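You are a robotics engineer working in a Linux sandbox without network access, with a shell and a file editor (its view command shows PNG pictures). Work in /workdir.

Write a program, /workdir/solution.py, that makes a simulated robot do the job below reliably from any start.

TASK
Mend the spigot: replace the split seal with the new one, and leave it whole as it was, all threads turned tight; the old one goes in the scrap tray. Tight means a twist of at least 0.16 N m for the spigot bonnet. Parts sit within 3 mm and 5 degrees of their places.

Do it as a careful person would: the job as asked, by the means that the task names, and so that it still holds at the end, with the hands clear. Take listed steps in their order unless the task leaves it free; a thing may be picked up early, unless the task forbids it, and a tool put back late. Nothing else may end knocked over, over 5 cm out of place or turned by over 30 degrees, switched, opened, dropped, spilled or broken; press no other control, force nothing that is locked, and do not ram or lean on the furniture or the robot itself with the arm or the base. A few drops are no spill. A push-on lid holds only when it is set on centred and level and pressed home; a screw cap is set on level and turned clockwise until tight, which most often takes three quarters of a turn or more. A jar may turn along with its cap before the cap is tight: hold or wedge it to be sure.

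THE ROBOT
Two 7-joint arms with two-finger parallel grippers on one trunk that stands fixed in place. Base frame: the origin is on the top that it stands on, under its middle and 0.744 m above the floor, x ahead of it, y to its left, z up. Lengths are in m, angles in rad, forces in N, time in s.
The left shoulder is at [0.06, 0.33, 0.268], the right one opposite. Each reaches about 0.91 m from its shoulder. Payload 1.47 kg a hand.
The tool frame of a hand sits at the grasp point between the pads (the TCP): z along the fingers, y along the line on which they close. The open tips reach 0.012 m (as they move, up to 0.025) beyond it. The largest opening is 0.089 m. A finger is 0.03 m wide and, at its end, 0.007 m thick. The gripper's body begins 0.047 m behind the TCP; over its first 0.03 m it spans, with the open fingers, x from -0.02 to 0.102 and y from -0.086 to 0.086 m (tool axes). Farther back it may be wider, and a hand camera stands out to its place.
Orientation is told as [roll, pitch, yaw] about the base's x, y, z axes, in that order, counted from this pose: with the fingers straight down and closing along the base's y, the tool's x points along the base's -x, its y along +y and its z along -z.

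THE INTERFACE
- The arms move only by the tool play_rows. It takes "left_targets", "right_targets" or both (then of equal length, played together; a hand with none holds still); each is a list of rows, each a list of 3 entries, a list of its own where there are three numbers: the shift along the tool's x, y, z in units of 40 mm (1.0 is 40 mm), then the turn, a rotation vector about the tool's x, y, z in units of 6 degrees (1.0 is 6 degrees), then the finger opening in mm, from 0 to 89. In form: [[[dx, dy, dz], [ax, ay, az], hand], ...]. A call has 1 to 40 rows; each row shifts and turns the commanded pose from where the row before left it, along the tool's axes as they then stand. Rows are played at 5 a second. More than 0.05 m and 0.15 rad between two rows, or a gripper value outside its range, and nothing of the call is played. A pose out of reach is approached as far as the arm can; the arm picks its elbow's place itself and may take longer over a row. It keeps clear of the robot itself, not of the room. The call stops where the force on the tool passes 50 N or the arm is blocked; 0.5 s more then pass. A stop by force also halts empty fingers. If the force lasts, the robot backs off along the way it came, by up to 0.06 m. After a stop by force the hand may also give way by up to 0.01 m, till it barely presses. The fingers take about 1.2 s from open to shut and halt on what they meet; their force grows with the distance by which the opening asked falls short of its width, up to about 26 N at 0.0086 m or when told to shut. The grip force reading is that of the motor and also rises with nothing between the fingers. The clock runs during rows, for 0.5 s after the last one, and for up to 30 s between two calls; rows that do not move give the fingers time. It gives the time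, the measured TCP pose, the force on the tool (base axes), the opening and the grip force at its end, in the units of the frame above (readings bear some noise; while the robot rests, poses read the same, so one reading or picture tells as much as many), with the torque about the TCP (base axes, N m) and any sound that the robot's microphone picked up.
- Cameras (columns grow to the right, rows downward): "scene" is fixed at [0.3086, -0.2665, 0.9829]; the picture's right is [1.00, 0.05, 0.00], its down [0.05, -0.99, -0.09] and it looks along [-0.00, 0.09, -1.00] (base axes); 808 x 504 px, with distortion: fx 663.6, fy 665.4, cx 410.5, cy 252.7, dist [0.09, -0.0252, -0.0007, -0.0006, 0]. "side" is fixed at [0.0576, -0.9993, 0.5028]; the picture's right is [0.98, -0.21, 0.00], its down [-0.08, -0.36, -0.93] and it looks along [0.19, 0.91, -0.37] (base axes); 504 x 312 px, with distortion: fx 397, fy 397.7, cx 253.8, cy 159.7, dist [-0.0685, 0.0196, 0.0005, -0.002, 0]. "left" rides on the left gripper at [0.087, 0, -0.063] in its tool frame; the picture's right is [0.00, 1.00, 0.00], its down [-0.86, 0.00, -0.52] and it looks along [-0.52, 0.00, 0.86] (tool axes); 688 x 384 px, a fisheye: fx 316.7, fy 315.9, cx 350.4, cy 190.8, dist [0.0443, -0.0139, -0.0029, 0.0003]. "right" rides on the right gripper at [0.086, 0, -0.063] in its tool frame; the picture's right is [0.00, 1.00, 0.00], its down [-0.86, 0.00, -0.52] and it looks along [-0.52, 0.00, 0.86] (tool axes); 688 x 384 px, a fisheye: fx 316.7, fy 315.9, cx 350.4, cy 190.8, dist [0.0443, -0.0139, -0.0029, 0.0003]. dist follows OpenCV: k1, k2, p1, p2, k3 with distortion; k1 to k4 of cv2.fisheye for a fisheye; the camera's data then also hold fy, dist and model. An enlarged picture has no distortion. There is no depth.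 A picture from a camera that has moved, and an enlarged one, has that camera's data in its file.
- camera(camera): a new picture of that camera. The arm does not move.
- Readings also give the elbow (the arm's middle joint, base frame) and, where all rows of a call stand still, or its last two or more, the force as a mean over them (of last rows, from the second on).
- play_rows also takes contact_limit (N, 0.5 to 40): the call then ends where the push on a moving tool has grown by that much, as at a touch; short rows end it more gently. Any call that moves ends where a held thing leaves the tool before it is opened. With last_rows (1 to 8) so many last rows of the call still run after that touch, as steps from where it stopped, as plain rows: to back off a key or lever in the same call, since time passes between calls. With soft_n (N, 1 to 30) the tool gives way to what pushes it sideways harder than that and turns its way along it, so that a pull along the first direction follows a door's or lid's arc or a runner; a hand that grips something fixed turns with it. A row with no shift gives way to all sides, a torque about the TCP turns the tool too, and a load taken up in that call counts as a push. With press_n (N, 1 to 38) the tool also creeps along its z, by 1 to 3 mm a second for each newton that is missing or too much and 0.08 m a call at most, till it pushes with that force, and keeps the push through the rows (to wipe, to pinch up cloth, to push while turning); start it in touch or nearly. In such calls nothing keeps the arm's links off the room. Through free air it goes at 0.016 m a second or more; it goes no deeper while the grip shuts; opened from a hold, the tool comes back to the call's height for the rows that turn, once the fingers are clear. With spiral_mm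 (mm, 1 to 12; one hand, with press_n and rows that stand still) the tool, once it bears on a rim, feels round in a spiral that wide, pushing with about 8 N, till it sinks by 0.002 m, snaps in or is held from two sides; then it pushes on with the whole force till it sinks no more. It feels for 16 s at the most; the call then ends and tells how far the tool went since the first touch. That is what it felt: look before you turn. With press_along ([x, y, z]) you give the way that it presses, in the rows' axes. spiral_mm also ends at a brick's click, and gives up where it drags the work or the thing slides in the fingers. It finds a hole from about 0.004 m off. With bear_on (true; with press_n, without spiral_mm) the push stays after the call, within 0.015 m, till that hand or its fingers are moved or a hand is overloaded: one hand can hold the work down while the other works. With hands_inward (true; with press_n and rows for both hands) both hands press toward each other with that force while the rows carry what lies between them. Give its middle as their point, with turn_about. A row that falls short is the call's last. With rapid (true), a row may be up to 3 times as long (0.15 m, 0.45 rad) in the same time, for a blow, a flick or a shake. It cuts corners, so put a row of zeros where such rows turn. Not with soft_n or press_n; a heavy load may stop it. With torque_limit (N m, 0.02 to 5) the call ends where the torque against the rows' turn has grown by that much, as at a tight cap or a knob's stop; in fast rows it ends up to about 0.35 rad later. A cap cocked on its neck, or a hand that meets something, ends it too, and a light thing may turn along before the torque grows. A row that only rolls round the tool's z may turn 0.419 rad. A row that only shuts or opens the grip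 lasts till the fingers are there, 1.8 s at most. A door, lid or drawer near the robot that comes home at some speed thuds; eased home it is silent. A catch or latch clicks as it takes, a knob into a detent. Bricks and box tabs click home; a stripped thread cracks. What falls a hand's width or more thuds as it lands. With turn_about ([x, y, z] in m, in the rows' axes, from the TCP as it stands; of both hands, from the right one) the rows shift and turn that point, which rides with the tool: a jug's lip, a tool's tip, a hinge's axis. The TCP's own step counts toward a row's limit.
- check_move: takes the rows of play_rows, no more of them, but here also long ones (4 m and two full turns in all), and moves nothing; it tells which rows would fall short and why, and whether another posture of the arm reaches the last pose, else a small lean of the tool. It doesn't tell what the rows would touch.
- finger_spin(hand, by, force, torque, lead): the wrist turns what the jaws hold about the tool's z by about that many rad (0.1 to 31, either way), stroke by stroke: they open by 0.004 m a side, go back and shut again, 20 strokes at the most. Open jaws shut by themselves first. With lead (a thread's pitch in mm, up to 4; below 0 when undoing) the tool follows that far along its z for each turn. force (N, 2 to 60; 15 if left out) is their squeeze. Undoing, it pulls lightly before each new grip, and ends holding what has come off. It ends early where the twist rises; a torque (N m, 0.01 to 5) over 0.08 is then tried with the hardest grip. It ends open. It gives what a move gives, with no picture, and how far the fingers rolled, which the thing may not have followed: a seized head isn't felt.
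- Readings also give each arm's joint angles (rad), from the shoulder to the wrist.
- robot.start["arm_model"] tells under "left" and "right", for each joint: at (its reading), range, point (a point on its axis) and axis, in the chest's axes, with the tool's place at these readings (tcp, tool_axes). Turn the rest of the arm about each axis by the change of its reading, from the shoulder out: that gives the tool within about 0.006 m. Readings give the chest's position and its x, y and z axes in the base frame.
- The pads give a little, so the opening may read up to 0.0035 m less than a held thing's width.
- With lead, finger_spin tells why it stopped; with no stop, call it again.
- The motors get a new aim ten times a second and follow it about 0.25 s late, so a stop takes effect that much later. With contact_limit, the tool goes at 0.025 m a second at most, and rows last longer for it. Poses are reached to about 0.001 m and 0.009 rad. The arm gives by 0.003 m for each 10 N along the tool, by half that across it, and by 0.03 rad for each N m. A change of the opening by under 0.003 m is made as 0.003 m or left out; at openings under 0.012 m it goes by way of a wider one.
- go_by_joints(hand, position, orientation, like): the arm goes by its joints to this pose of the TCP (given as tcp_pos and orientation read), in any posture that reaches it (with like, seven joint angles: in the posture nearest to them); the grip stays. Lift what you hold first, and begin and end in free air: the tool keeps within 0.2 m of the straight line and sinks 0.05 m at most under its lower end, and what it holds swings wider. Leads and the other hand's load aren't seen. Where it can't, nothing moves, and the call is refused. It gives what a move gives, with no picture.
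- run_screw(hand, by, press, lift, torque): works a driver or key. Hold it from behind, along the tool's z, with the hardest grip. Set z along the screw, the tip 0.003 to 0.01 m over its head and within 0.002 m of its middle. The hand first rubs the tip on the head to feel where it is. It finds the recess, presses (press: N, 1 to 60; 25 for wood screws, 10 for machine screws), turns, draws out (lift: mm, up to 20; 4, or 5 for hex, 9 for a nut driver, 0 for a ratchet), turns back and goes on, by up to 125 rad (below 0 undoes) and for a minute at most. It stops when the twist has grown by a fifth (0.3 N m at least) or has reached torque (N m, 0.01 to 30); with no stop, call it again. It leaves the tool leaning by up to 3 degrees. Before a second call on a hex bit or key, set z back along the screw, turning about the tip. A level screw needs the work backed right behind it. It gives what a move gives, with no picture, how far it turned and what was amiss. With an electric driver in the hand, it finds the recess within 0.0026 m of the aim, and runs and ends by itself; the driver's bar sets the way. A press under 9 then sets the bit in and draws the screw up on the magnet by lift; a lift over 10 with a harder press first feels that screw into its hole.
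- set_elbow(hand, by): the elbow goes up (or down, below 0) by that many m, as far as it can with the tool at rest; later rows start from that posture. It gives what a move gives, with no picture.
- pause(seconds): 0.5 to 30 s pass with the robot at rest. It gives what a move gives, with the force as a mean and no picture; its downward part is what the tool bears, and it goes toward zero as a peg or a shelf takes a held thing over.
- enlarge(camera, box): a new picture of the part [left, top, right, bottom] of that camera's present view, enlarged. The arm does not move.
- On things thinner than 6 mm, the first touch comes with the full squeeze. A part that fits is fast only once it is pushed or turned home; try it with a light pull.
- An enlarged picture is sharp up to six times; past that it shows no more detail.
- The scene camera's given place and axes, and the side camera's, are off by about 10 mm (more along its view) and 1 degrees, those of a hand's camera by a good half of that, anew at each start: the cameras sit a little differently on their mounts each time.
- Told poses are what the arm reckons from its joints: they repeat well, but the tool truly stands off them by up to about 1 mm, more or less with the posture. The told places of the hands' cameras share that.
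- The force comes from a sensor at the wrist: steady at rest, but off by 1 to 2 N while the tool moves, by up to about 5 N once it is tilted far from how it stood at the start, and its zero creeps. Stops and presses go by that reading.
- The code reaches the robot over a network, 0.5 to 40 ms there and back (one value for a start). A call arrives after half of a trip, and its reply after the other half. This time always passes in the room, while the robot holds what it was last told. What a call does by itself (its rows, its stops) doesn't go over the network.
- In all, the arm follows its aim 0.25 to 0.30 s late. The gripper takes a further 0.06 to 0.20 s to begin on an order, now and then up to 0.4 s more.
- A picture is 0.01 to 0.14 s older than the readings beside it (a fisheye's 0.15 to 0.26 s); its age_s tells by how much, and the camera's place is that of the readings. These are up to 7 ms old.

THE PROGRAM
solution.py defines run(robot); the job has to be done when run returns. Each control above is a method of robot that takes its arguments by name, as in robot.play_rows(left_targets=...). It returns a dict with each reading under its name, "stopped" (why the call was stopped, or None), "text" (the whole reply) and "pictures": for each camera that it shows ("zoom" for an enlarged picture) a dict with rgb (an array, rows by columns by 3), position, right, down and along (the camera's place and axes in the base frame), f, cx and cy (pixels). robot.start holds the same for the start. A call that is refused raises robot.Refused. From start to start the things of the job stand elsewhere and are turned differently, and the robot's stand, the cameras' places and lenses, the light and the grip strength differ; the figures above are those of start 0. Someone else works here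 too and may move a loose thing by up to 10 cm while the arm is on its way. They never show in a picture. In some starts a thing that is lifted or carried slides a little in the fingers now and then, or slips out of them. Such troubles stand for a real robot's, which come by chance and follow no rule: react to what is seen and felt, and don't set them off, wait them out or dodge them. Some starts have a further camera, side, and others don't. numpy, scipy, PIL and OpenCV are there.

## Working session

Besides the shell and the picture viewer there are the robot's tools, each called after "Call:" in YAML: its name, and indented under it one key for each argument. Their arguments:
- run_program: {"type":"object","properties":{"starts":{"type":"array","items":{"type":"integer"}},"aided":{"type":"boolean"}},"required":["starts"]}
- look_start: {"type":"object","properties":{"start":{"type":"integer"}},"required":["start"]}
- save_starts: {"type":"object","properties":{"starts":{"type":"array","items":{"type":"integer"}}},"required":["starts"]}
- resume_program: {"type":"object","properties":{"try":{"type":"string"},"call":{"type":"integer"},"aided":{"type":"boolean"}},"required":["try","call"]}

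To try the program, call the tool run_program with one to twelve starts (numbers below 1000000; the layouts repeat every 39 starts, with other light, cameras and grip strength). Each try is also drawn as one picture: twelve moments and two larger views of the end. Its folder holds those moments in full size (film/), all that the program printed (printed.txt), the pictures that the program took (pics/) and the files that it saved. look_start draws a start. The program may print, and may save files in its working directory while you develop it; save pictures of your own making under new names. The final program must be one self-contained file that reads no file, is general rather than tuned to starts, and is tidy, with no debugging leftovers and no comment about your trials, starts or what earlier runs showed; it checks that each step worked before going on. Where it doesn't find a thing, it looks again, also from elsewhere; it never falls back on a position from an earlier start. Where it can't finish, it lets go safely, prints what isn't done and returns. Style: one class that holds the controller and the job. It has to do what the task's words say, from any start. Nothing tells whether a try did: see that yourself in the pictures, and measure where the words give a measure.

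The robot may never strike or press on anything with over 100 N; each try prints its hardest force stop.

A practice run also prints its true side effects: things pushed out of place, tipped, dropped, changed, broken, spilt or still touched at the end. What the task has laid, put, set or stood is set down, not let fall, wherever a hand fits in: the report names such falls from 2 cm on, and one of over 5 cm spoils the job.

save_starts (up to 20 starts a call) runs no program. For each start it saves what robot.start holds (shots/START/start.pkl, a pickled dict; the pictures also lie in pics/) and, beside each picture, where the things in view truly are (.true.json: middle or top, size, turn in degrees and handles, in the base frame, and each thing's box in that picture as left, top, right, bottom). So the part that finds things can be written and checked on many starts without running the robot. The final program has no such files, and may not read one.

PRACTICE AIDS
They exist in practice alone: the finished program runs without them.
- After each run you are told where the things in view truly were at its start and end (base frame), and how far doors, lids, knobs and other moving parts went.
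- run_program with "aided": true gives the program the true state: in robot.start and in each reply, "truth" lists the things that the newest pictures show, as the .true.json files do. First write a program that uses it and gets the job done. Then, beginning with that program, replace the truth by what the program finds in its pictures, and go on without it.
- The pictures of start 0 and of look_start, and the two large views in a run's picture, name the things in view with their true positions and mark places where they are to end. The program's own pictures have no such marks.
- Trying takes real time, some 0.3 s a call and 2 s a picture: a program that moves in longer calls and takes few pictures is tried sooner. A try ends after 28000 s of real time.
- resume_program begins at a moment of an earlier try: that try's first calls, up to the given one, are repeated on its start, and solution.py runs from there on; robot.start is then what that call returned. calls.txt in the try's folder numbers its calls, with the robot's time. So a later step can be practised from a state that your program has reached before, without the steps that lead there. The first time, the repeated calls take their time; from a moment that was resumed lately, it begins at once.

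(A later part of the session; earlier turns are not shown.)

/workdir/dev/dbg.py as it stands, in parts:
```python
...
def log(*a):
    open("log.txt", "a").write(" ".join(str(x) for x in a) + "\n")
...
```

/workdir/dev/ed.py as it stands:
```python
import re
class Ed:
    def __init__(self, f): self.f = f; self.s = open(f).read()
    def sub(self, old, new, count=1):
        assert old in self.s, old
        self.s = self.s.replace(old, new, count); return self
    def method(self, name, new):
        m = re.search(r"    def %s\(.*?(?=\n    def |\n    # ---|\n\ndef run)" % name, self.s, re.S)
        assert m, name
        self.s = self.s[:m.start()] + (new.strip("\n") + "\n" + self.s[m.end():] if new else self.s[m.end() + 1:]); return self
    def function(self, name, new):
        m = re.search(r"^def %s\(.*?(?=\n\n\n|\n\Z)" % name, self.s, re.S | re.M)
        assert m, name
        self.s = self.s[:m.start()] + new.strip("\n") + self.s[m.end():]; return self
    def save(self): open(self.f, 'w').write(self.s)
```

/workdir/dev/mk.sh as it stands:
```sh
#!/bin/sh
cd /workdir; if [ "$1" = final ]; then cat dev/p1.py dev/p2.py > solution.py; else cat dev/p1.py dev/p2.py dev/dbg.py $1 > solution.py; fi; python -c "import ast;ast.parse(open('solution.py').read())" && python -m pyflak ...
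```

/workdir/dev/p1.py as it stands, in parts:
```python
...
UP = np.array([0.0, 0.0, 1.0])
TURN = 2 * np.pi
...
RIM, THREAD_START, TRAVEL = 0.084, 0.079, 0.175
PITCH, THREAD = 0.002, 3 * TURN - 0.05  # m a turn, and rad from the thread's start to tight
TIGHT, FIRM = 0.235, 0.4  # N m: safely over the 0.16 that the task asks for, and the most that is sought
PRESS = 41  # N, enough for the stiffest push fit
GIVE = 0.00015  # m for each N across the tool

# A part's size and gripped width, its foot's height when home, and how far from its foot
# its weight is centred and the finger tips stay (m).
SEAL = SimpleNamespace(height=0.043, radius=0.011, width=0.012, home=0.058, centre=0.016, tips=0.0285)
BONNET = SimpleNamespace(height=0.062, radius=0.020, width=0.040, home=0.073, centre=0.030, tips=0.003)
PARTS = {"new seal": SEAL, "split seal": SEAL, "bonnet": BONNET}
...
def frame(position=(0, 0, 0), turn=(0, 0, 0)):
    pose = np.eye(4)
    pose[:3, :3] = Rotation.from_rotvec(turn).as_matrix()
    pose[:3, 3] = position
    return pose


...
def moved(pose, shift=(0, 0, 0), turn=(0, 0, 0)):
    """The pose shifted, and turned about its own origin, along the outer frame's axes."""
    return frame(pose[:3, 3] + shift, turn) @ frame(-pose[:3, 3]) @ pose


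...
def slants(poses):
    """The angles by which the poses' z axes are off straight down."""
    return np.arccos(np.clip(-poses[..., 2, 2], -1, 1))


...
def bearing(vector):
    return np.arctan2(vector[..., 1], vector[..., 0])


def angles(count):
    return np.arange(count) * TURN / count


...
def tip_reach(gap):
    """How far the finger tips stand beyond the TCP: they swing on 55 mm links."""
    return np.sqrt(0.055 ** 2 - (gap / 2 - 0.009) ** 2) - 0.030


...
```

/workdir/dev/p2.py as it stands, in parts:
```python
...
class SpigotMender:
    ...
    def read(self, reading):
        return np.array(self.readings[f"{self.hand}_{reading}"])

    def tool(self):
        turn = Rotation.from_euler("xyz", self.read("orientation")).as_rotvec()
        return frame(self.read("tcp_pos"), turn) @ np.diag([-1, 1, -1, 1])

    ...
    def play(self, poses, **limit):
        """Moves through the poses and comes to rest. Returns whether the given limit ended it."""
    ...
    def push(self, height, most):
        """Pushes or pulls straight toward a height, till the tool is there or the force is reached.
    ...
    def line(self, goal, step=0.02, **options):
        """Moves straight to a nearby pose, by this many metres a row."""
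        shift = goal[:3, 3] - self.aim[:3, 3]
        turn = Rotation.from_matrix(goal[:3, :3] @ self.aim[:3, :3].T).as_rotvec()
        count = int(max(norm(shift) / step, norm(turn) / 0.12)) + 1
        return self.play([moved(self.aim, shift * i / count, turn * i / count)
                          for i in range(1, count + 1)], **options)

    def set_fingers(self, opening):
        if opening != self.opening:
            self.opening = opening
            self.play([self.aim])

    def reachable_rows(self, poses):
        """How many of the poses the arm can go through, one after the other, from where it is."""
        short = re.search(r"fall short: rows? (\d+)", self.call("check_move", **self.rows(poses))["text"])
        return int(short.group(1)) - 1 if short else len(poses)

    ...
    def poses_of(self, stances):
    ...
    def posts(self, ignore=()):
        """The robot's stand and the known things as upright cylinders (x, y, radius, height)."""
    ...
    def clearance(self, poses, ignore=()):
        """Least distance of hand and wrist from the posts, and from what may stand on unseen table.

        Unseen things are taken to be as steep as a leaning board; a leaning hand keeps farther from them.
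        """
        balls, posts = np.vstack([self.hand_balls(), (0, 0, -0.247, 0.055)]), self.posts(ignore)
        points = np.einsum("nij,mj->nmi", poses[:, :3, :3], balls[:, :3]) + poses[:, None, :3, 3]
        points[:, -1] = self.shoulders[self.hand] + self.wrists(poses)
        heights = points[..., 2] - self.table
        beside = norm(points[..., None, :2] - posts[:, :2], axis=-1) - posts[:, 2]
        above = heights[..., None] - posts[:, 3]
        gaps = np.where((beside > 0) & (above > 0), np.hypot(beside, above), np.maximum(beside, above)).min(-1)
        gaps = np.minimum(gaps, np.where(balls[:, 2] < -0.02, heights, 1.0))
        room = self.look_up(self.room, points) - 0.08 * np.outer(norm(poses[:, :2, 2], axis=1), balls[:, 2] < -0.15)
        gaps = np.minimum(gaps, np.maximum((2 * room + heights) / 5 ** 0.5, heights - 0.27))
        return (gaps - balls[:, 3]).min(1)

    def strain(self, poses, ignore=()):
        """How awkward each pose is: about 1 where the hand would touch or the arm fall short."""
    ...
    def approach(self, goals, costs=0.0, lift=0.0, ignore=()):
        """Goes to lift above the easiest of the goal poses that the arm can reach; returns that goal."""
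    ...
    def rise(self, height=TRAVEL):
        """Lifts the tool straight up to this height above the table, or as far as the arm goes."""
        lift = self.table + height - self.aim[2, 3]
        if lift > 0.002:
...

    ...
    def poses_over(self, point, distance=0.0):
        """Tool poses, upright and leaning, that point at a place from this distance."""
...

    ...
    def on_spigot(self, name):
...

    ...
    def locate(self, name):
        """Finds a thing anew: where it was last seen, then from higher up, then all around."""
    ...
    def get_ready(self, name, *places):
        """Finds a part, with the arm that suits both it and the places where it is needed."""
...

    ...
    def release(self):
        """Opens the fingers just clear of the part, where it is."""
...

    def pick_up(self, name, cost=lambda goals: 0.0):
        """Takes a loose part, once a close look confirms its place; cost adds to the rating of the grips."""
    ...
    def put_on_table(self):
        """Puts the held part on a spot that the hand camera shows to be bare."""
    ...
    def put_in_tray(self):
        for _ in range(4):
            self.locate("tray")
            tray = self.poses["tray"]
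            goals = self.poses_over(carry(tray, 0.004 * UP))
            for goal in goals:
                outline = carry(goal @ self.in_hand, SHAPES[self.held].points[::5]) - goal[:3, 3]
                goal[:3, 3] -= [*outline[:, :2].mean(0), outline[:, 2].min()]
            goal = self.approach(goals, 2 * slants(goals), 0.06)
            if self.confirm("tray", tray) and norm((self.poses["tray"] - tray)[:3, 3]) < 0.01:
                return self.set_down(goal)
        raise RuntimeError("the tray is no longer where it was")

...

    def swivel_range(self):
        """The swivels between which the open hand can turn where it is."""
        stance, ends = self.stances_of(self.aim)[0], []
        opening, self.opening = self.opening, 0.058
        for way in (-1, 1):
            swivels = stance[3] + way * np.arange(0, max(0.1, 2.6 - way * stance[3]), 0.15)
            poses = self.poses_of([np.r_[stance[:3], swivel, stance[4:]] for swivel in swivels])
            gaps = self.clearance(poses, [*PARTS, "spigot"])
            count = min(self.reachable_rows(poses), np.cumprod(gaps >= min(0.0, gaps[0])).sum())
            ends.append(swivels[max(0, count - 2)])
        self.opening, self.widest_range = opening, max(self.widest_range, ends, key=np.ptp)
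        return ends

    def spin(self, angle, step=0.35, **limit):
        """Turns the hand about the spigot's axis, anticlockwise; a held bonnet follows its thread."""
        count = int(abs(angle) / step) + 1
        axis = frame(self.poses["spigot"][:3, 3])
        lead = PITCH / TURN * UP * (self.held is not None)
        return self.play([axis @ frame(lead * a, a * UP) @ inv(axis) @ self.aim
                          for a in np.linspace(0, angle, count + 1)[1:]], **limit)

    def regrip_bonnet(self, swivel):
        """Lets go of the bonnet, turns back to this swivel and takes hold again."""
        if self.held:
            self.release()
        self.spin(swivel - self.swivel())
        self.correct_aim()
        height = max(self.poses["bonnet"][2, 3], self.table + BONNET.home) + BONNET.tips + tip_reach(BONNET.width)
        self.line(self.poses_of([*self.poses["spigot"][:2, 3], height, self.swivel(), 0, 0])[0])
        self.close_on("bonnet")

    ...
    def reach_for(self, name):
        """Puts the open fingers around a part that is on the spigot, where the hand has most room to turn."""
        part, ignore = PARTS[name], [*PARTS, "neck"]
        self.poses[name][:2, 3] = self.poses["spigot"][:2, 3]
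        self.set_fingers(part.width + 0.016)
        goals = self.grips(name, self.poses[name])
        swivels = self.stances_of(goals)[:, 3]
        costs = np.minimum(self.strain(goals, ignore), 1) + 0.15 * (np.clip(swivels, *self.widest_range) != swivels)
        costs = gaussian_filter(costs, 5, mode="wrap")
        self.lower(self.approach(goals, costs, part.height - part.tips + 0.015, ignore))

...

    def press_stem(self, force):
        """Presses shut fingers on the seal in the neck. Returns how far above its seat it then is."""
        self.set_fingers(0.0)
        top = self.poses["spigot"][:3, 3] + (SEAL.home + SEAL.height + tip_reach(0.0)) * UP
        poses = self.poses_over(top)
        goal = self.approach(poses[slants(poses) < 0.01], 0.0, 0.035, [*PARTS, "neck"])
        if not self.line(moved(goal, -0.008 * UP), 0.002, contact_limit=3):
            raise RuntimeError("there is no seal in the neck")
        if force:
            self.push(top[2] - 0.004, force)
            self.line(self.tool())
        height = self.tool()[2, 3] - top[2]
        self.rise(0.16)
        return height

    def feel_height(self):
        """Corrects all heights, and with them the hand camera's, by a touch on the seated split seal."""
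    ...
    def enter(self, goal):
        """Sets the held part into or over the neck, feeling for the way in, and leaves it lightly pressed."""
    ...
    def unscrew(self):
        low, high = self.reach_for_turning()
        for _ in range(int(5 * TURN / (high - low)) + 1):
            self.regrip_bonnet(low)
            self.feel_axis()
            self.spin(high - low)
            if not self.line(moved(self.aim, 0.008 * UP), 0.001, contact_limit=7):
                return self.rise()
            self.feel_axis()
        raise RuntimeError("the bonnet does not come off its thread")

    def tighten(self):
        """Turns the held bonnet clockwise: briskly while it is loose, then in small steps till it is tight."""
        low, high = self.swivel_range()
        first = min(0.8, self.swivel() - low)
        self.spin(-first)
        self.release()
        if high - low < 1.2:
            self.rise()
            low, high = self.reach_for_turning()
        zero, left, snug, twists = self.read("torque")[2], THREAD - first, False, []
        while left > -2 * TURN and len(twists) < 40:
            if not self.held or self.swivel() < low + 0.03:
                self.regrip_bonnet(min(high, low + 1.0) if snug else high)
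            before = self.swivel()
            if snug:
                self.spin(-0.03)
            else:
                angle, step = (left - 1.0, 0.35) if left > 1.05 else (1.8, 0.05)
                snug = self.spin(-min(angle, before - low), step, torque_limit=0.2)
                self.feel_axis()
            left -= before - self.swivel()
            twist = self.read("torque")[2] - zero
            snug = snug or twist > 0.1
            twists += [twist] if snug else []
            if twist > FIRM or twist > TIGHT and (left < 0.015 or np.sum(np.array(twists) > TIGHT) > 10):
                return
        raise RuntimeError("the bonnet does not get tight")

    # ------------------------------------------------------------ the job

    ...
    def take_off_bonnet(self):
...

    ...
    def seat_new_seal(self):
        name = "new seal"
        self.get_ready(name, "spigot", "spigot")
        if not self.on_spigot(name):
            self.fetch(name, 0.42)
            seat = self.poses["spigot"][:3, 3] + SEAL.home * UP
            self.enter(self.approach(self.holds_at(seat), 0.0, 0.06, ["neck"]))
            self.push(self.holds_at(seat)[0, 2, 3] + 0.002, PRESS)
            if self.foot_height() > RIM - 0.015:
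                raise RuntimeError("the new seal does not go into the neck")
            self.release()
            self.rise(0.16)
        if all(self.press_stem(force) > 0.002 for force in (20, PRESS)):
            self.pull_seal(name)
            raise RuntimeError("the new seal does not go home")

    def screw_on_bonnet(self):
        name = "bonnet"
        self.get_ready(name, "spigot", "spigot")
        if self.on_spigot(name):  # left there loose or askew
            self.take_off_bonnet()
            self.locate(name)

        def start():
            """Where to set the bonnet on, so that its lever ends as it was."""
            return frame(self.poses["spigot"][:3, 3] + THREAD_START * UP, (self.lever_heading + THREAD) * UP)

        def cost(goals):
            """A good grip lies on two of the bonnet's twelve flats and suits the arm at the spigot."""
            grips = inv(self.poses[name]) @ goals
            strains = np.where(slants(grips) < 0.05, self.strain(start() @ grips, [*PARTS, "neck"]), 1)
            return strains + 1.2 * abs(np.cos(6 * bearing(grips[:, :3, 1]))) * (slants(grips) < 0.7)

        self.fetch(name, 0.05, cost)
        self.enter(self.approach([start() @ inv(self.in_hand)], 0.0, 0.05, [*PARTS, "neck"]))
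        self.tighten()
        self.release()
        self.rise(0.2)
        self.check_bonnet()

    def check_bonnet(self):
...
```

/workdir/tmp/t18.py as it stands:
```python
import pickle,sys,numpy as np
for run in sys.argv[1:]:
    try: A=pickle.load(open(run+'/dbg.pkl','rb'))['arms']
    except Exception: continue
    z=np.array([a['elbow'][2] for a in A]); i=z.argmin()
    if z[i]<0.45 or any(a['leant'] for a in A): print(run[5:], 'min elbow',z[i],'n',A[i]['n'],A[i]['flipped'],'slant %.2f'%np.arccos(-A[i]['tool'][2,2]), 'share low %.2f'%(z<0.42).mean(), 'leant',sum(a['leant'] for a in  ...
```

```bash
cd /workdir && cat > tmp/e.py <<'E'
import sys; sys.path.insert(0,'dev')
from ed import Ed
e=Ed('dev/p1.py')
e.sub('''GIVE = 0.00015  # m for each N across the tool
''','''GIVE = 0.00015  # m for each N across the tool
LEANS = np.linspace(-22.5, 22.5, 7)  # degrees by which a grip may lean where the spigot is far off or hemmed in
''').save()
e=Ed('dev/p2.py')
e.sub('''        above = heights[..., None] - posts[:, 3]
''','''        beside -= 0.014 * (heights[..., None] > 0.22)  # the shoulders are thicker than their pedestals
        above = heights[..., None] - posts[:, 3]
''')
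e.method('fetch','''
    def fetch(self, name, places):
        """Takes a part with a grip that suits one of these poses of it, and the bonnet by two of its twelve flats.

        A part that lies, or can only be taken far aslant, is first stood elsewhere.
        """
        def cost(goals):
            grips = inv(self.poses[name]) @ goals
            strains = np.min([self.strain(place @ grips, [*PARTS, "neck"]) for place in places], axis=0)
            off_flats = abs(np.cos(6 * bearing(grips[:, :3, 1]))) * (slants(grips) < 0.7) * (name == "bonnet")
            return np.where(slants(grips) < 0.42, strains, 1) + 1.2 * off_flats

        for _ in range(4):
            self.pick_up(name, cost)
            if slants(self.in_hand) < 0.42:
                return
            self.put_on_table()
            self.get_ready(name, "spigot", "spigot")
        raise RuntimeError(f"the {name} cannot be taken from above")
''')
e.sub('''            goal = self.approach(goals, 2 * slants(goals), 0.06)
''','''            tipping = norm((goals @ self.in_hand - self.poses[self.held])[:, 2, :3], axis=1)
            goal = self.approach(goals, 0.5 * slants(goals) + 1.5 * tipping, 0.06)
''')
e.method('swivel_range','''
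    def twist(self):
        """The torque on the tool about the spigot's axis."""
        arm = self.read("tcp_pos") - self.poses["spigot"][:3, 3]
        return (self.read("torque") + np.cross(arm, self.read("ft_force")))[2]

    def orbit(self, turns, lead=0.0):
        """The aim turned about the spigot's axis by each of these angles, rising by lead for each rad."""
        axis = frame(self.poses["spigot"][:3, 3])
        return np.array([axis @ frame(lead * turn * UP, turn * UP) @ inv(axis) @ self.aim for turn in turns])

    def swivel_range(self):
        """The swivels between which the open hand can turn where it is."""
        swivel, ends = self.swivel(), []
        opening, self.opening = self.opening, 0.058
        for way in (-1, 1):
            turns = way * np.arange(0, max(0.1, 2.7 - way * swivel), 0.15)
            poses = self.orbit(turns)
            strains = self.strain(poses, [*PARTS, "spigot"])
            count = min(self.reachable_rows(poses), np.cumprod(strains < strains[0] + 0.8).sum())
            ends.append(swivel + turns[max(0, count - 2)])
        self.opening, self.widest_range = opening, max(self.widest_range, ends, key=np.ptp)
        return ends
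''')
e.method('spin','''
    def spin(self, angle, step=0.35, **limit):
        """Turns the hand about the spigot's axis, anticlockwise; a held bonnet follows its thread."""
        step = min(step, 0.13) if slants(self.aim) > 0.03 else step
        turns = np.linspace(0, angle, int(abs(angle) / step) + 2)[1:]
        return self.play(self.orbit(turns, PITCH / TURN if self.held else 0.0), **limit)
''')
e.sub('''        height = max(self.poses["bonnet"][2, 3], self.table + BONNET.home) + BONNET.tips + tip_reach(BONNET.width)
        self.line(self.poses_of([*self.poses["spigot"][:2, 3], height, self.swivel(), 0, 0])[0])
''','''        foot = self.poses["spigot"][:3, 3] + max(self.poses["bonnet"][2, 3] - self.table, BONNET.home) * UP
        goals = self.grips("bonnet", frame(foot, bearing(self.aim[:3, 0]) * UP), LEANS)
        self.line(min(goals, key=lambda goal: norm(goal - self.aim)))
''')
e.sub('''        goals = self.grips(name, self.poses[name])
        swivels''','''        goals = self.grips(name, self.poses[name], LEANS)
        swivels''')
e.sub('''        costs = gaussian_filter(costs, 5, mode="wrap")
''','''        costs = gaussian_filter(costs.reshape(-1, len(LEANS)), (5, 0), mode="wrap").ravel() + 1.2 * slants(goals)
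''')
e.sub('''        self.poses[name][:2, 3] = self.poses["spigot"][:2, 3]
''','''        self.poses[name] = frame([*self.poses["spigot"][:2, 3], self.poses[name][2, 3]],
                                 bearing(self.poses[name][:3, 0]) * UP)
''')
e.method('press_stem','''
    def press_stem(self, force):
        """Presses shut fingers on the seal in the neck. Returns how far above its seat it then is."""
        self.set_fingers(0.0)
        goals = self.poses_over(self.poses["spigot"][:3, 3] + (SEAL.home + SEAL.height) * UP, tip_reach(0.0))
        goals[:, 2, 3] += 0.005 * np.tan(slants(goals))  # leaning tips meet the edge of the stem's top
        goal = self.approach(goals, 3 * slants(goals), 0.035, [*PARTS, "neck"])
        if not self.line(moved(goal, -0.008 * UP), 0.002, contact_limit=3):
            raise RuntimeError("there is no seal in the neck")
        if force:
            self.push(goal[2, 3] - 0.004, force)
            self.line(self.tool())
        height = self.tool()[2, 3] - goal[2, 3]
        self.rise(0.16)
        return height
''')
e.sub('''contact_limit=7):
                return self.rise()
''','''contact_limit=7):
                self.spin(max(low - high, -1.6) / 2)  # to where the arm has room to rise
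                return self.rise()
''')
e.sub('zero, left, snug, twists = self.read("torque")[2],','zero, left, snug, twists = self.twist(),')
e.sub('twist = self.read("torque")[2] - zero','twist = self.twist() - zero')
e.sub('''np.sum(np.array(twists) > TIGHT) > 10):
                return
''','''np.sum(np.array(twists) > TIGHT) > 10):
                self.release()
                self.spin((low + high) / 2 - self.swivel())
                return self.rise(0.2)
''')
e.sub('''            self.fetch(name, 0.42)
            seat = self.poses["spigot"][:3, 3] + SEAL.home * UP
''','''            self.fetch(name, [moved(self.poses["spigot"], RIM * UP, angle * UP) for angle in angles(8)])
            seat = self.poses["spigot"][:3, 3] + SEAL.home * UP
''')
e.method('screw_on_bonnet','''
    def screw_on_bonnet(self):
        name = "bonnet"
        self.get_ready(name, "spigot", "spigot")
        if self.on_spigot(name):  # left there loose or askew
            self.take_off_bonnet()
            self.locate(name)
        turn = (self.lever_heading + THREAD) * UP  # set on like this, the lever ends as it was
        self.fetch(name, [frame(self.poses["spigot"][:3, 3] + RIM * UP, turn - 0.3 * UP)])
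        start = frame(self.poses["spigot"][:3, 3] + THREAD_START * UP, turn)
        self.enter(self.approach([start @ inv(self.in_hand)], 0.0, 0.05, [*PARTS, "neck"]))
        self.tighten()
        self.check_bonnet()
''')
e.save()
E
python tmp/e.py; dev/mk.sh; cat > dev/sum.sh <<'E'
#!/bin/sh
for r in "$@"; do python - "$r" <<'P'
import re,sys
L=open(sys.argv[1]+'/log.txt').read().split('\n'); o=[sys.argv[1][5:]]; ln=''; last=''; z={}
for l in L:
    if ' ln=' in l: ln=re.findall(r'ln=([\d.]+)',l)[0]; ln='' if float(ln)<0.04 else '/L'+ln
    if 'SPIGOT' in l: o.append('S'+' '.join((re.findall(r'ERR (\[.*?\])',l) or [''])[0].split())+' '+' '.join(l.split()[-2:]))
    elif ' hold ' in l:
        v=[abs(float(x)) for x in re.findall(r'-?\d+\.?\d*',l.split('slide')[1])]
        if max(v)>1.4: o.append('hold '+' '.join(l.split('slide')[1].replace('TRUE-shift','').split()))
    elif 'FINAL' in l: o.append(' '.join(l.split('bonnet')[1].split('ERR')[0].split()))
    elif '-> press' in l: o.append('p%.1f'%(1000*float(l.split()[-1]))+ln)
    elif '-> enter' in l: o.append('e'+l.split()[-1]+ln)
    elif '-> swivel' in l: a,b=map(float,re.findall(r'-?[\d.]+',l.split('range')[1])); o.append('sw%.1f:%.1f'%(a,b)+ln)
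    elif ' sight ' in l and 'r=0.3' not in l: z.setdefault(l.split('sight ')[1][0],[]).append(float(re.findall(r'\[([\d.]*)',l)[0] or 0))
    elif 'leant' in l: o.append('LEANT'+l.split()[0])
    elif (l.startswith('!!') and not last.startswith('!!')) or 'Error' in l: o.append(l[:100])
    last=l
print(' | '.join(o)[:900],'| min',*[k+str(min(v)) for k,v in z.items()],'checks',sum('would fall' in l for l in L))
P
done
E
```

```text
1535 solution.py
```

Call:
run_program:
  starts: [47,71,233,189]
  aided: true

```text
start 47: the program ran to its end; ended at 592 s after 353 calls; force stops 0; side effects: none; picture: runs/045_start47/film.png
truly, at the start (base frame, m): new seal middle [0.085, -0.216, 0.02], turned 42.0 degrees; spigot bonnet middle [0.162, -0.242, 0.102], turned -99.0 degrees; scrap tray top [0.117, -0.069, 0.003], turned 64.0 degrees; pump plunger middle [0.457, 0.091, 0.051], turned -99.0 degrees; leaflet middle [0.416, -0.266, 0.131], turned -94.0 degrees; portion ring middle [0.374, 0.018, 0.006], turned -99.0 degrees; collar nut middle [0.357, 0.102, 0.01], turned -99.0 degrees; leaflet middle [0.672, 0.184, 0.131], turned -99.0 degrees; syrup server middle [0.387, 0.229, 0.049], turned -99.0 degrees; pump head middle [0.255, 0.098, 0.014], turned -9.0 degrees
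truly, at the end (base frame, m): new seal middle [0.162, -0.242, 0.078], turned 53.0 degrees; spigot bonnet middle [0.162, -0.242, 0.102], turned -95.0 degrees; split seal middle [0.12, -0.071, 0.024], turned -93.0 degrees; scrap tray top [0.117, -0.069, 0.003], turned 64.0 degrees; scrap tray middle [0.117, -0.069, 0.01], turned -116.0 degrees; pump head middle [0.255, 0.098, 0.014], turned -9.0 degrees; portion ring middle [0.374, 0.018, 0.006], turned -99.0 degrees; collar nut middle [0.357, 0.102, 0.01], turned -99.0 degrees; leaflet middle [0.416, -0.266, 0.131], turned -94.0 degrees; valve ball middle [0.26, 0.228, 0.011], turned -99.0 degrees
The spigot is mended.

start 71: the program ran to its end; ended at 2398 s after 1250 calls; force stops 0; side effects: none; picture: runs/045_start71/film.png
truly, at the start (base frame, m): new seal middle [0.606, 0.803, 0.013], turned 105.0 degrees; spigot bonnet middle [0.724, 0.68, 0.095], turned 128.0 degrees; scrap tray top [0.77, 0.524, -0.004], turned -55.0 degrees; leaflet middle [0.293, 0.046, 0.124], turned -52.0 degrees; leaflet middle [0.69, 0.016, 0.124], turned 128.0 degrees
truly, at the end (base frame, m): new seal middle [0.724, 0.68, 0.071], turned 86.0 degrees; spigot bonnet middle [0.724, 0.68, 0.095], turned 134.0 degrees; split seal middle [0.772, 0.523, 0.017], turned 74.0 degrees; scrap tray top [0.77, 0.524, -0.004], turned -55.0 degrees; scrap tray middle [0.77, 0.524, 0.003], turned 125.0 degrees; leaflet middle [0.534, 0.478, 0.124], turned 128.0 degrees; portion ring middle [0.77, 0.347, -0.001], turned 128.0 degrees
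Trouble: the bonnet does not sit as it did before
Trouble: the bonnet does not sit as it did before
Trouble: the bonnet does not sit as it did before
Trouble: the bonnet does not sit as it did before
Trouble: the bonnet does not sit as it did before
Trouble: the bonnet does not sit as it did before
Not done: screw the bonnet on tight; see that the split seal is still in the tray

start 233: the program ran to its end; ended at 2518 s after 1494 calls; force stops 0; side effects: none; picture: runs/045_start233/film.png
truly, at the start (base frame, m): new seal middle [0.252, -0.216, 0.019], turned 49.0 degrees; spigot bonnet middle [0.085, -0.201, 0.101], turned -101.0 degrees; scrap tray top [0.217, -0.044, 0.002], turned 82.0 degrees; leaflet middle [0.417, -0.241, 0.13], turned -90.0 degrees; pump plunger middle [0.391, 0.123, 0.05], turned -101.0 degrees; portion ring middle [0.306, 0.052, 0.005], turned -101.0 degrees; scrap tray middle [0.217, -0.044, 0.009], turned -98.0 degrees; collar nut middle [0.292, 0.136, 0.009], turned -101.0 degrees; pump head middle [0.19, 0.136, 0.013], turned -11.0 degrees
truly, at the end (base frame, m): new seal middle [0.085, -0.201, 0.077], turned 36.0 degrees; spigot bonnet middle [0.085, -0.201, 0.101], turned -89.0 degrees; split seal middle [0.219, -0.043, 0.023], turned -80.0 degrees; scrap tray top [0.217, -0.044, 0.002], turned 82.0 degrees; scrap tray middle [0.217, -0.044, 0.009], turned -98.0 degrees; leaflet middle [0.417, -0.241, 0.13], turned -90.0 degrees; portion ring middle [0.306, 0.052, 0.005], turned -101.0 degrees
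Trouble: the bonnet does not sit as it did before
Trouble: the bonnet does not sit as it did before
Trouble: the hand has no room to turn
Trouble: the hand has no room to turn
Trouble: out of reach
Trouble: the bonnet does not sit as it did before
Not done: screw the bonnet on tight; see that the split seal is still in the tray

start 189: the program ran to its end; ended at 364 s after 230 calls; force stops 0; side effects: none; picture: runs/045_start189/film.png
truly, at the start (base frame, m): new seal middle [0.138, -0.648, 0.021], turned 42.0 degrees; spigot bonnet middle [0.192, -0.506, 0.103], turned -93.0 degrees; scrap tray top [0.226, -0.323, 0.003], turned 59.0 degrees; syrup server middle [0.369, -0.015, 0.049], turned -93.0 degrees; valve ball middle [0.243, -0.028, 0.012], turned -93.0 degrees; valve ball middle [0.245, 0.012, 0.012], turned -93.0 degrees; pump plunger middle [0.452, -0.144, 0.051], turned -93.0 degrees; pump head middle [0.251, -0.158, 0.014], turned -3.0 degrees; collar nut middle [0.352, -0.144, 0.011], turned -93.0 degrees; ball rest middle [0.244, -0.008, 0.003], turned -93.0 degrees; pump cylinder middle [0.456, 0.111, 0.05], turned -93.0 degrees; server lid middle [0.318, 0.153, 0.015], turned -93.0 degrees; portion ring middle [0.377, -0.225, 0.006], turned -93.0 degrees
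truly, at the end (base frame, m): new seal middle [0.193, -0.506, 0.079], turned 64.0 degrees; spigot bonnet middle [0.192, -0.506, 0.103], turned -91.0 degrees; split seal middle [0.226, -0.323, 0.025], turned -7.0 degrees; scrap tray top [0.226, -0.323, 0.003], turned 59.0 degrees; scrap tray middle [0.226, -0.323, 0.01], turned -121.0 degrees; portion ring middle [0.377, -0.225, 0.006], turned -93.0 degrees; pump head middle [0.251, -0.158, 0.014], turned -3.0 degrees; collar nut middle [0.352, -0.144, 0.011], turned -93.0 degrees; pump plunger middle [0.452, -0.144, 0.051], turned -93.0 degrees; leaflet middle [0.493, -0.519, 0.132], turned -94.0 degrees; letter tile middle [0.331, 0.354, 0.006], turned -88.0 degrees; pump spring middle [0.45, 0.186, 0.021], turned -93.0 degrees; letter tile middle [0.259, 0.358, 0.006], turned -91.0 degrees; valve ball middle [0.243, -0.028, 0.012], turned -93.0 degrees; pump cylinder middle [0.456, 0.111, 0.05], turned -93.0 degrees; syrup server middle [0.369, -0.015, 0.049], turned -93.0 degrees
The spigot is mended.
```

```bash
cd /workdir && dev/sum.sh runs/040_*; python tmp/t18.py runs/040*
```

```text
Traceback (most recent call last):
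  File "<stdin>", line 2, in <module>
FileNotFoundError: [Errno 2] No such file or directory: 'runs/040_*/log.txt'
```

```bash
cd /workdir && ls -d runs/04*; dev/sum.sh runs/045_*; python tmp/t18.py runs/045*; grep -m1 -A42 "^tighten" runs/045_start71/log.txt | grep -v axis | cut -c1-165
```

```text
runs/045_start189
runs/045_start233
runs/045_start47
runs/045_start71
045_start189 | S[0.3 0.3 0.4] right True | sw-2.1:2.1 | p0.0 | p-0.1 | e75.0 | p-0.3 | e78.5 | sw-2.1:2.1 | dz -0.1 dyaw 2.1 fit 0.94 | min n0.9 t0.81 b0.95 checks 0
045_start233 | S[ 0.5 -0.8 0.2] left False | sw1.8:2.4/L0.40 | p1.0/L0.17 | p0.1/L0.17 | e76.8/L0.13 | p-0.8/L0.18 | hold 0.0 [ 1.6 -0.7 0.9] tilt 0 | e78.9/L0.13 | sw2.1:2.6/L0.13 | sw1.9:2.5/L0.40 | dz -0.3 dyaw 8.8 fit 0.89 | !! screw_on_bonnet the bonnet does not sit as it did before | sw1.8:2.4/L0.39 | e79.3/L0.13 | sw2.1:2.6/L0.13 | sw1.9:2.5/L0.39 | dz -0.3 dyaw 8.2 fit 0.89 | !! screw_on_bonnet the bonnet does not sit as it did before | sw1.9:2.5/L0.39 | e78.8/L0.13 | sw2.0:2.6/L0.13 | sw-1.3:-1.1/L0.39 | !! tighten the hand has no room to turn | sw-1.3:-1.1/L0.39 | !! unscrew the hand has no room to turn | sw1.9:2.5/L0.39 | !! put_on_table out of reach | e78.6/L0.13 | sw2.1:2.6/L0.13 | sw2.0:2.5/L0.26 | dz -0.0 dyaw 11.7 fit 0.87 | !! screw_on_bonnet the bonnet does not sit as it did before | min n0.84 t0.56 b0.89 checks 24
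045_start47 | S[ 0.6 -0.3 0.5] left False | sw1.2:2.4/L0.26 | p0.3/L0.17 | p0.1/L0.17 | e78.0/L0.27 | p-0.2/L0.19 | e78.3/L0.13 | sw1.2:2.4/L0.13 | dz -0.2 dyaw 3.2 fit 0.88 | min n0.9 t0.74 b0.92 checks 2
045_start71 | S[-0.7 0.2 0.4] left False | sw-0.7:0.8/L0.26 | p-0.2/L0.35 | p0.1/L0.35 | e78.2/L0.27 | p-1.5/L0.38 | e78.7/L0.27 | sw-0.8:0.8/L0.27 | dz 0.3 dyaw 5.8 fit 1.0 | !! screw_on_bonnet the bonnet does not sit as it did before | sw-0.8:0.7/L0.26 | e78.7/L0.26 | sw-0.8:0.7/L0.26 | dz 0.3 dyaw 6.1 fit 1.0 | !! screw_on_bonnet the bonnet does not sit as it did before | sw-0.9:0.9/L0.39 | e78.4/L0.26 | sw-0.8:0.7/L0.26 | dz 0.3 dyaw 7.1 fit 0.99 | !! screw_on_bonnet the bonnet does not sit as it did before | sw-1.0:1.0/L0.39 | e78.7/L0.26 | sw-0.8:0.7/L0.26 | dz 0.4 dyaw 5.9 fit 1.0 | !! screw_on_bonnet the bonnet does not sit as it did before | sw-1.0:1.0/L0.39 | hold 2.3 [-3. -0.2 1.9] tilt 5 | e78.4/L0.27 | sw-0.8:0.7/L0.27 | dz 0.5 dyaw 4.3 fit 1.0 | !! screw_on_bonnet the bonnet does not sit as it did before | sw-0.9:0.9/L0.39 | e78.6/L0.26 | sw-0.7:0.8/L0.26 | dz 0.4 dyaw 6.1  | min n0.83 t0.96 b0.9 checks 24
045_start189 min elbow 0.4049 n 38 True slant 0.00 share low 0.10 leant 0
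045_start233 min elbow 0.296 n 1240 False slant 0.39 share low 0.02 leant 0
045_start71 min elbow 0.3529 n 34 False slant 0.26 share low 0.87 leant 0
tighten
swivel_range
   #251 check left hand would fall short: row 12.. (row 12: the arm is stretched; short by 0.002 m and 0.105 rad; no clear posture reaches the last pose from here)
   #252 check left hand would fall short: row 7.. (row 7: the arm is stretched; short by 0.002 m and 0.14 rad; no clear posture reaches the last pose from here)
   -> swivel_range [-0.8133  0.8367]
   #253 t=396.0 n=9  xy=[716.6 679.8] h=108.1 sw=-0.42 ln=0.27 F=[-0.6, -0.5, 3.3] Tz=0.01 gap=38.5 gf=27.9 
   #254 t=397.1 n=3  xy=[716.6 679.8] h=108.1 sw=-0.42 ln=0.27 F=[1.0, 0.3, -1.2] Tz=0.01 gap=38.5 gf=27.8 
   #255 t=398.7 n=3  xy=[716.8 679.5] h=108.8 sw=-0.42 ln=0.27 F=[-0.2, -0.2, 0.2] Tz=0.0 gap=54.1 gf=0.0 
   #256 t=401.6 n=12  xy=[721.2 674.3] h=109.5 sw=0.85 ln=0.27 F=[-0.1, 0.1, 0.4] Tz=-0.01 gap=54.1 gf=0.0 
   #257 t=402.8 n=3  xy=[722.2 674.5] h=109.1 sw=0.85 ln=0.27 F=[-0.1, 0.2, 0.4] Tz=-0.01 gap=54.1 gf=0.0 
   #258 t=404.6 n=3  xy=[722.3 674.4] h=108.9 sw=0.85 ln=0.27 F=[-0.1, 0.2, 0.5] Tz=-0.01 gap=40.0 gf=27.5 
   #259 t=408.1 n=15 {'torque_limit': 0.2} xy=[717.9 681.9] h=108.4 sw=-0.82 ln=0.26 F=[1.4, -2.1, 2.0] Tz=-0.03 gap=40.0 gf=27.3 
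   #260 t=409.7 n=3  xy=[717.1 682.7] h=107.7 sw=-0.82 ln=0.26 F=[0.1, -0.1, -0.1] Tz=0.0 gap=55.9 gf=0.2 
   #261 t=413.2 n=15  xy=[721.4 674.4] h=107.8 sw=0.85 ln=0.26 F=[0.0, 0.1, 0.2] Tz=0.0 gap=55.9 gf=0.0 
   #262 t=414.4 n=3  xy=[721.3 674.5] h=107.9 sw=0.85 ln=0.26 F=[0.0, 0.1, 0.1] Tz=0.0 gap=55.9 gf=0.1 
   #263 t=416.1 n=3  xy=[722. 674.] h=106.8 sw=0.85 ln=0.26 F=[2.3, 0.2, 0.2] Tz=-0.02 gap=40.0 gf=28.3 
   #264 t=419.7 n=15 {'torque_limit': 0.2} xy=[717.3 682.2] h=106.1 sw=-0.83 ln=0.27 F=[5.4, 0.6, 0.1] Tz=0.05 gap=40.0 gf=27.8 
   #265 t=421.7 n=3  xy=[717.4 682.2] h=106.1 sw=-0.83 ln=0.27 F=[0.1, -0.1, 0.2] Tz=0.01 gap=55.9 gf=0.1 
   #266 t=425.2 n=15  xy=[720.7 673.3] h=106.6 sw=0.85 ln=0.27 F=[-0.3, 0.1, 0.3] Tz=-0.01 gap=55.9 gf=0.0 
   #267 t=426.4 n=3  xy=[721.  674.6] h=106.4 sw=0.85 ln=0.27 F=[-0.2, 0.3, 0.3] Tz=-0.01 gap=55.9 gf=0.2 
   #268 t=428.1 n=3  xy=[722.2 673.9] h=106.5 sw=0.85 ln=0.26 F=[2.7, 0.2, 0.3] Tz=0.01 gap=39.5 gf=28.0 
   #269 t=431.7 n=15 {'torque_limit': 0.2} xy=[717.5 682.1] h=105.9 sw=-0.83 ln=0.27 F=[5.2, 0.9, 0.0] Tz=0.05 gap=39.5 gf=27.8 
   #270 t=433.7 n=3  xy=[717.6 682.2] h=105.9 sw=-0.83 ln=0.26 F=[0.0, -0.1, 0.0] Tz=0.01 gap=55.6 gf=0.1 
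   #271 t=437.2 n=15  xy=[720.8 673.8] h=104.9 sw=0.85 ln=0.26 F=[-0.2, 0.0, 0.1] Tz=-0.01 gap=55.6 gf=0.1 
   #272 t=438.4 n=3  xy=[720.9 673.5] h=106.1 sw=0.85 ln=0.26 F=[-0.2, 0.1, 0.2] Tz=0.0 gap=55.6 gf=0.1 
   #273 t=440.1 n=3  xy=[721.7 673.3] h=106.3 sw=0.85 ln=0.26 F=[1.7, -1.8, 0.4] Tz=-0.02 gap=38.7 gf=28.0 
   #274 t=443.7 n=15 {'torque_limit': 0.2} xy=[716.5 682.6] h=105.5 sw=-0.83 ln=0.26 F=[2.6, 0.5, 1.5] Tz=0.02 gap=38.7 gf=28.1 
   #275 t=445.5 n=3  xy=[715.9 682.6] h=105.1 sw=-0.83 ln=0.26 F=[0.0, 0.0, 0.0] Tz=0.0 gap=55.1 gf=0.1 
   #276 t=449.0 n=15  xy=[721.2 673.9] h=105.4 sw=0.85 ln=0.26 F=[-0.2, 0.0, 0.3] Tz=-0.01 gap=55.1 gf=0.0 
   #277 t=450.2 n=3  xy=[721.2 673.9] h=105.6 sw=0.85 ln=0.26 F=[-0.2, 0.1, 0.5] Tz=-0.01 gap=55.1 gf=0.1 
   #278 t=451.9 n=3  xy=[721.7 674. ] h=105.7 sw=0.84 ln=0.26 F=[1.0, -2.3, 0.5] Tz=0.0 gap=39.3 gf=27.2 
   #279 t=455.5 n=15 {'torque_limit': 0.2} xy=[717.2 682.3] h=105.1 sw=-0.83 ln=0.27 F=[4.3, -0.6, 1.2] Tz=0.05 gap=39.3 gf=27.0 
   #280 t=457.5 n=3  xy=[717.2 682.3] h=105.1 sw=-0.83 ln=0.27 F=[-0.1, -0.3, 0.2] Tz=0.02 gap=54.3 gf=0.1 
   #281 t=461.0 n=15  xy=[721.6 674.3] h=104.0 sw=0.85 ln=0.26 F=[-0.1, 0.1, 0.3] Tz=0.0 gap=54.3 gf=0.2 
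   #282 t=462.2 n=3  xy=[721.8 674.5] h=105.1 sw=0.85 ln=0.26 F=[0.0, 0.1, 0.3] Tz=0.0 gap=54.3 gf=0.0 
   #283 t=463.9 n=3  xy=[721.9 674.4] h=105.1 sw=0.85 ln=0.26 F=[0.0, 0.0, 0.5] Tz=-0.01 gap=39.5 gf=26.8 
   #284 t=467.5 n=15 {'torque_limit': 0.2} xy=[717.5 682.2] h=104.8 sw=-0.82 ln=0.27 F=[4.9, 0.1, 0.7] Tz=0.06 gap=39.5 gf=27.3 
```

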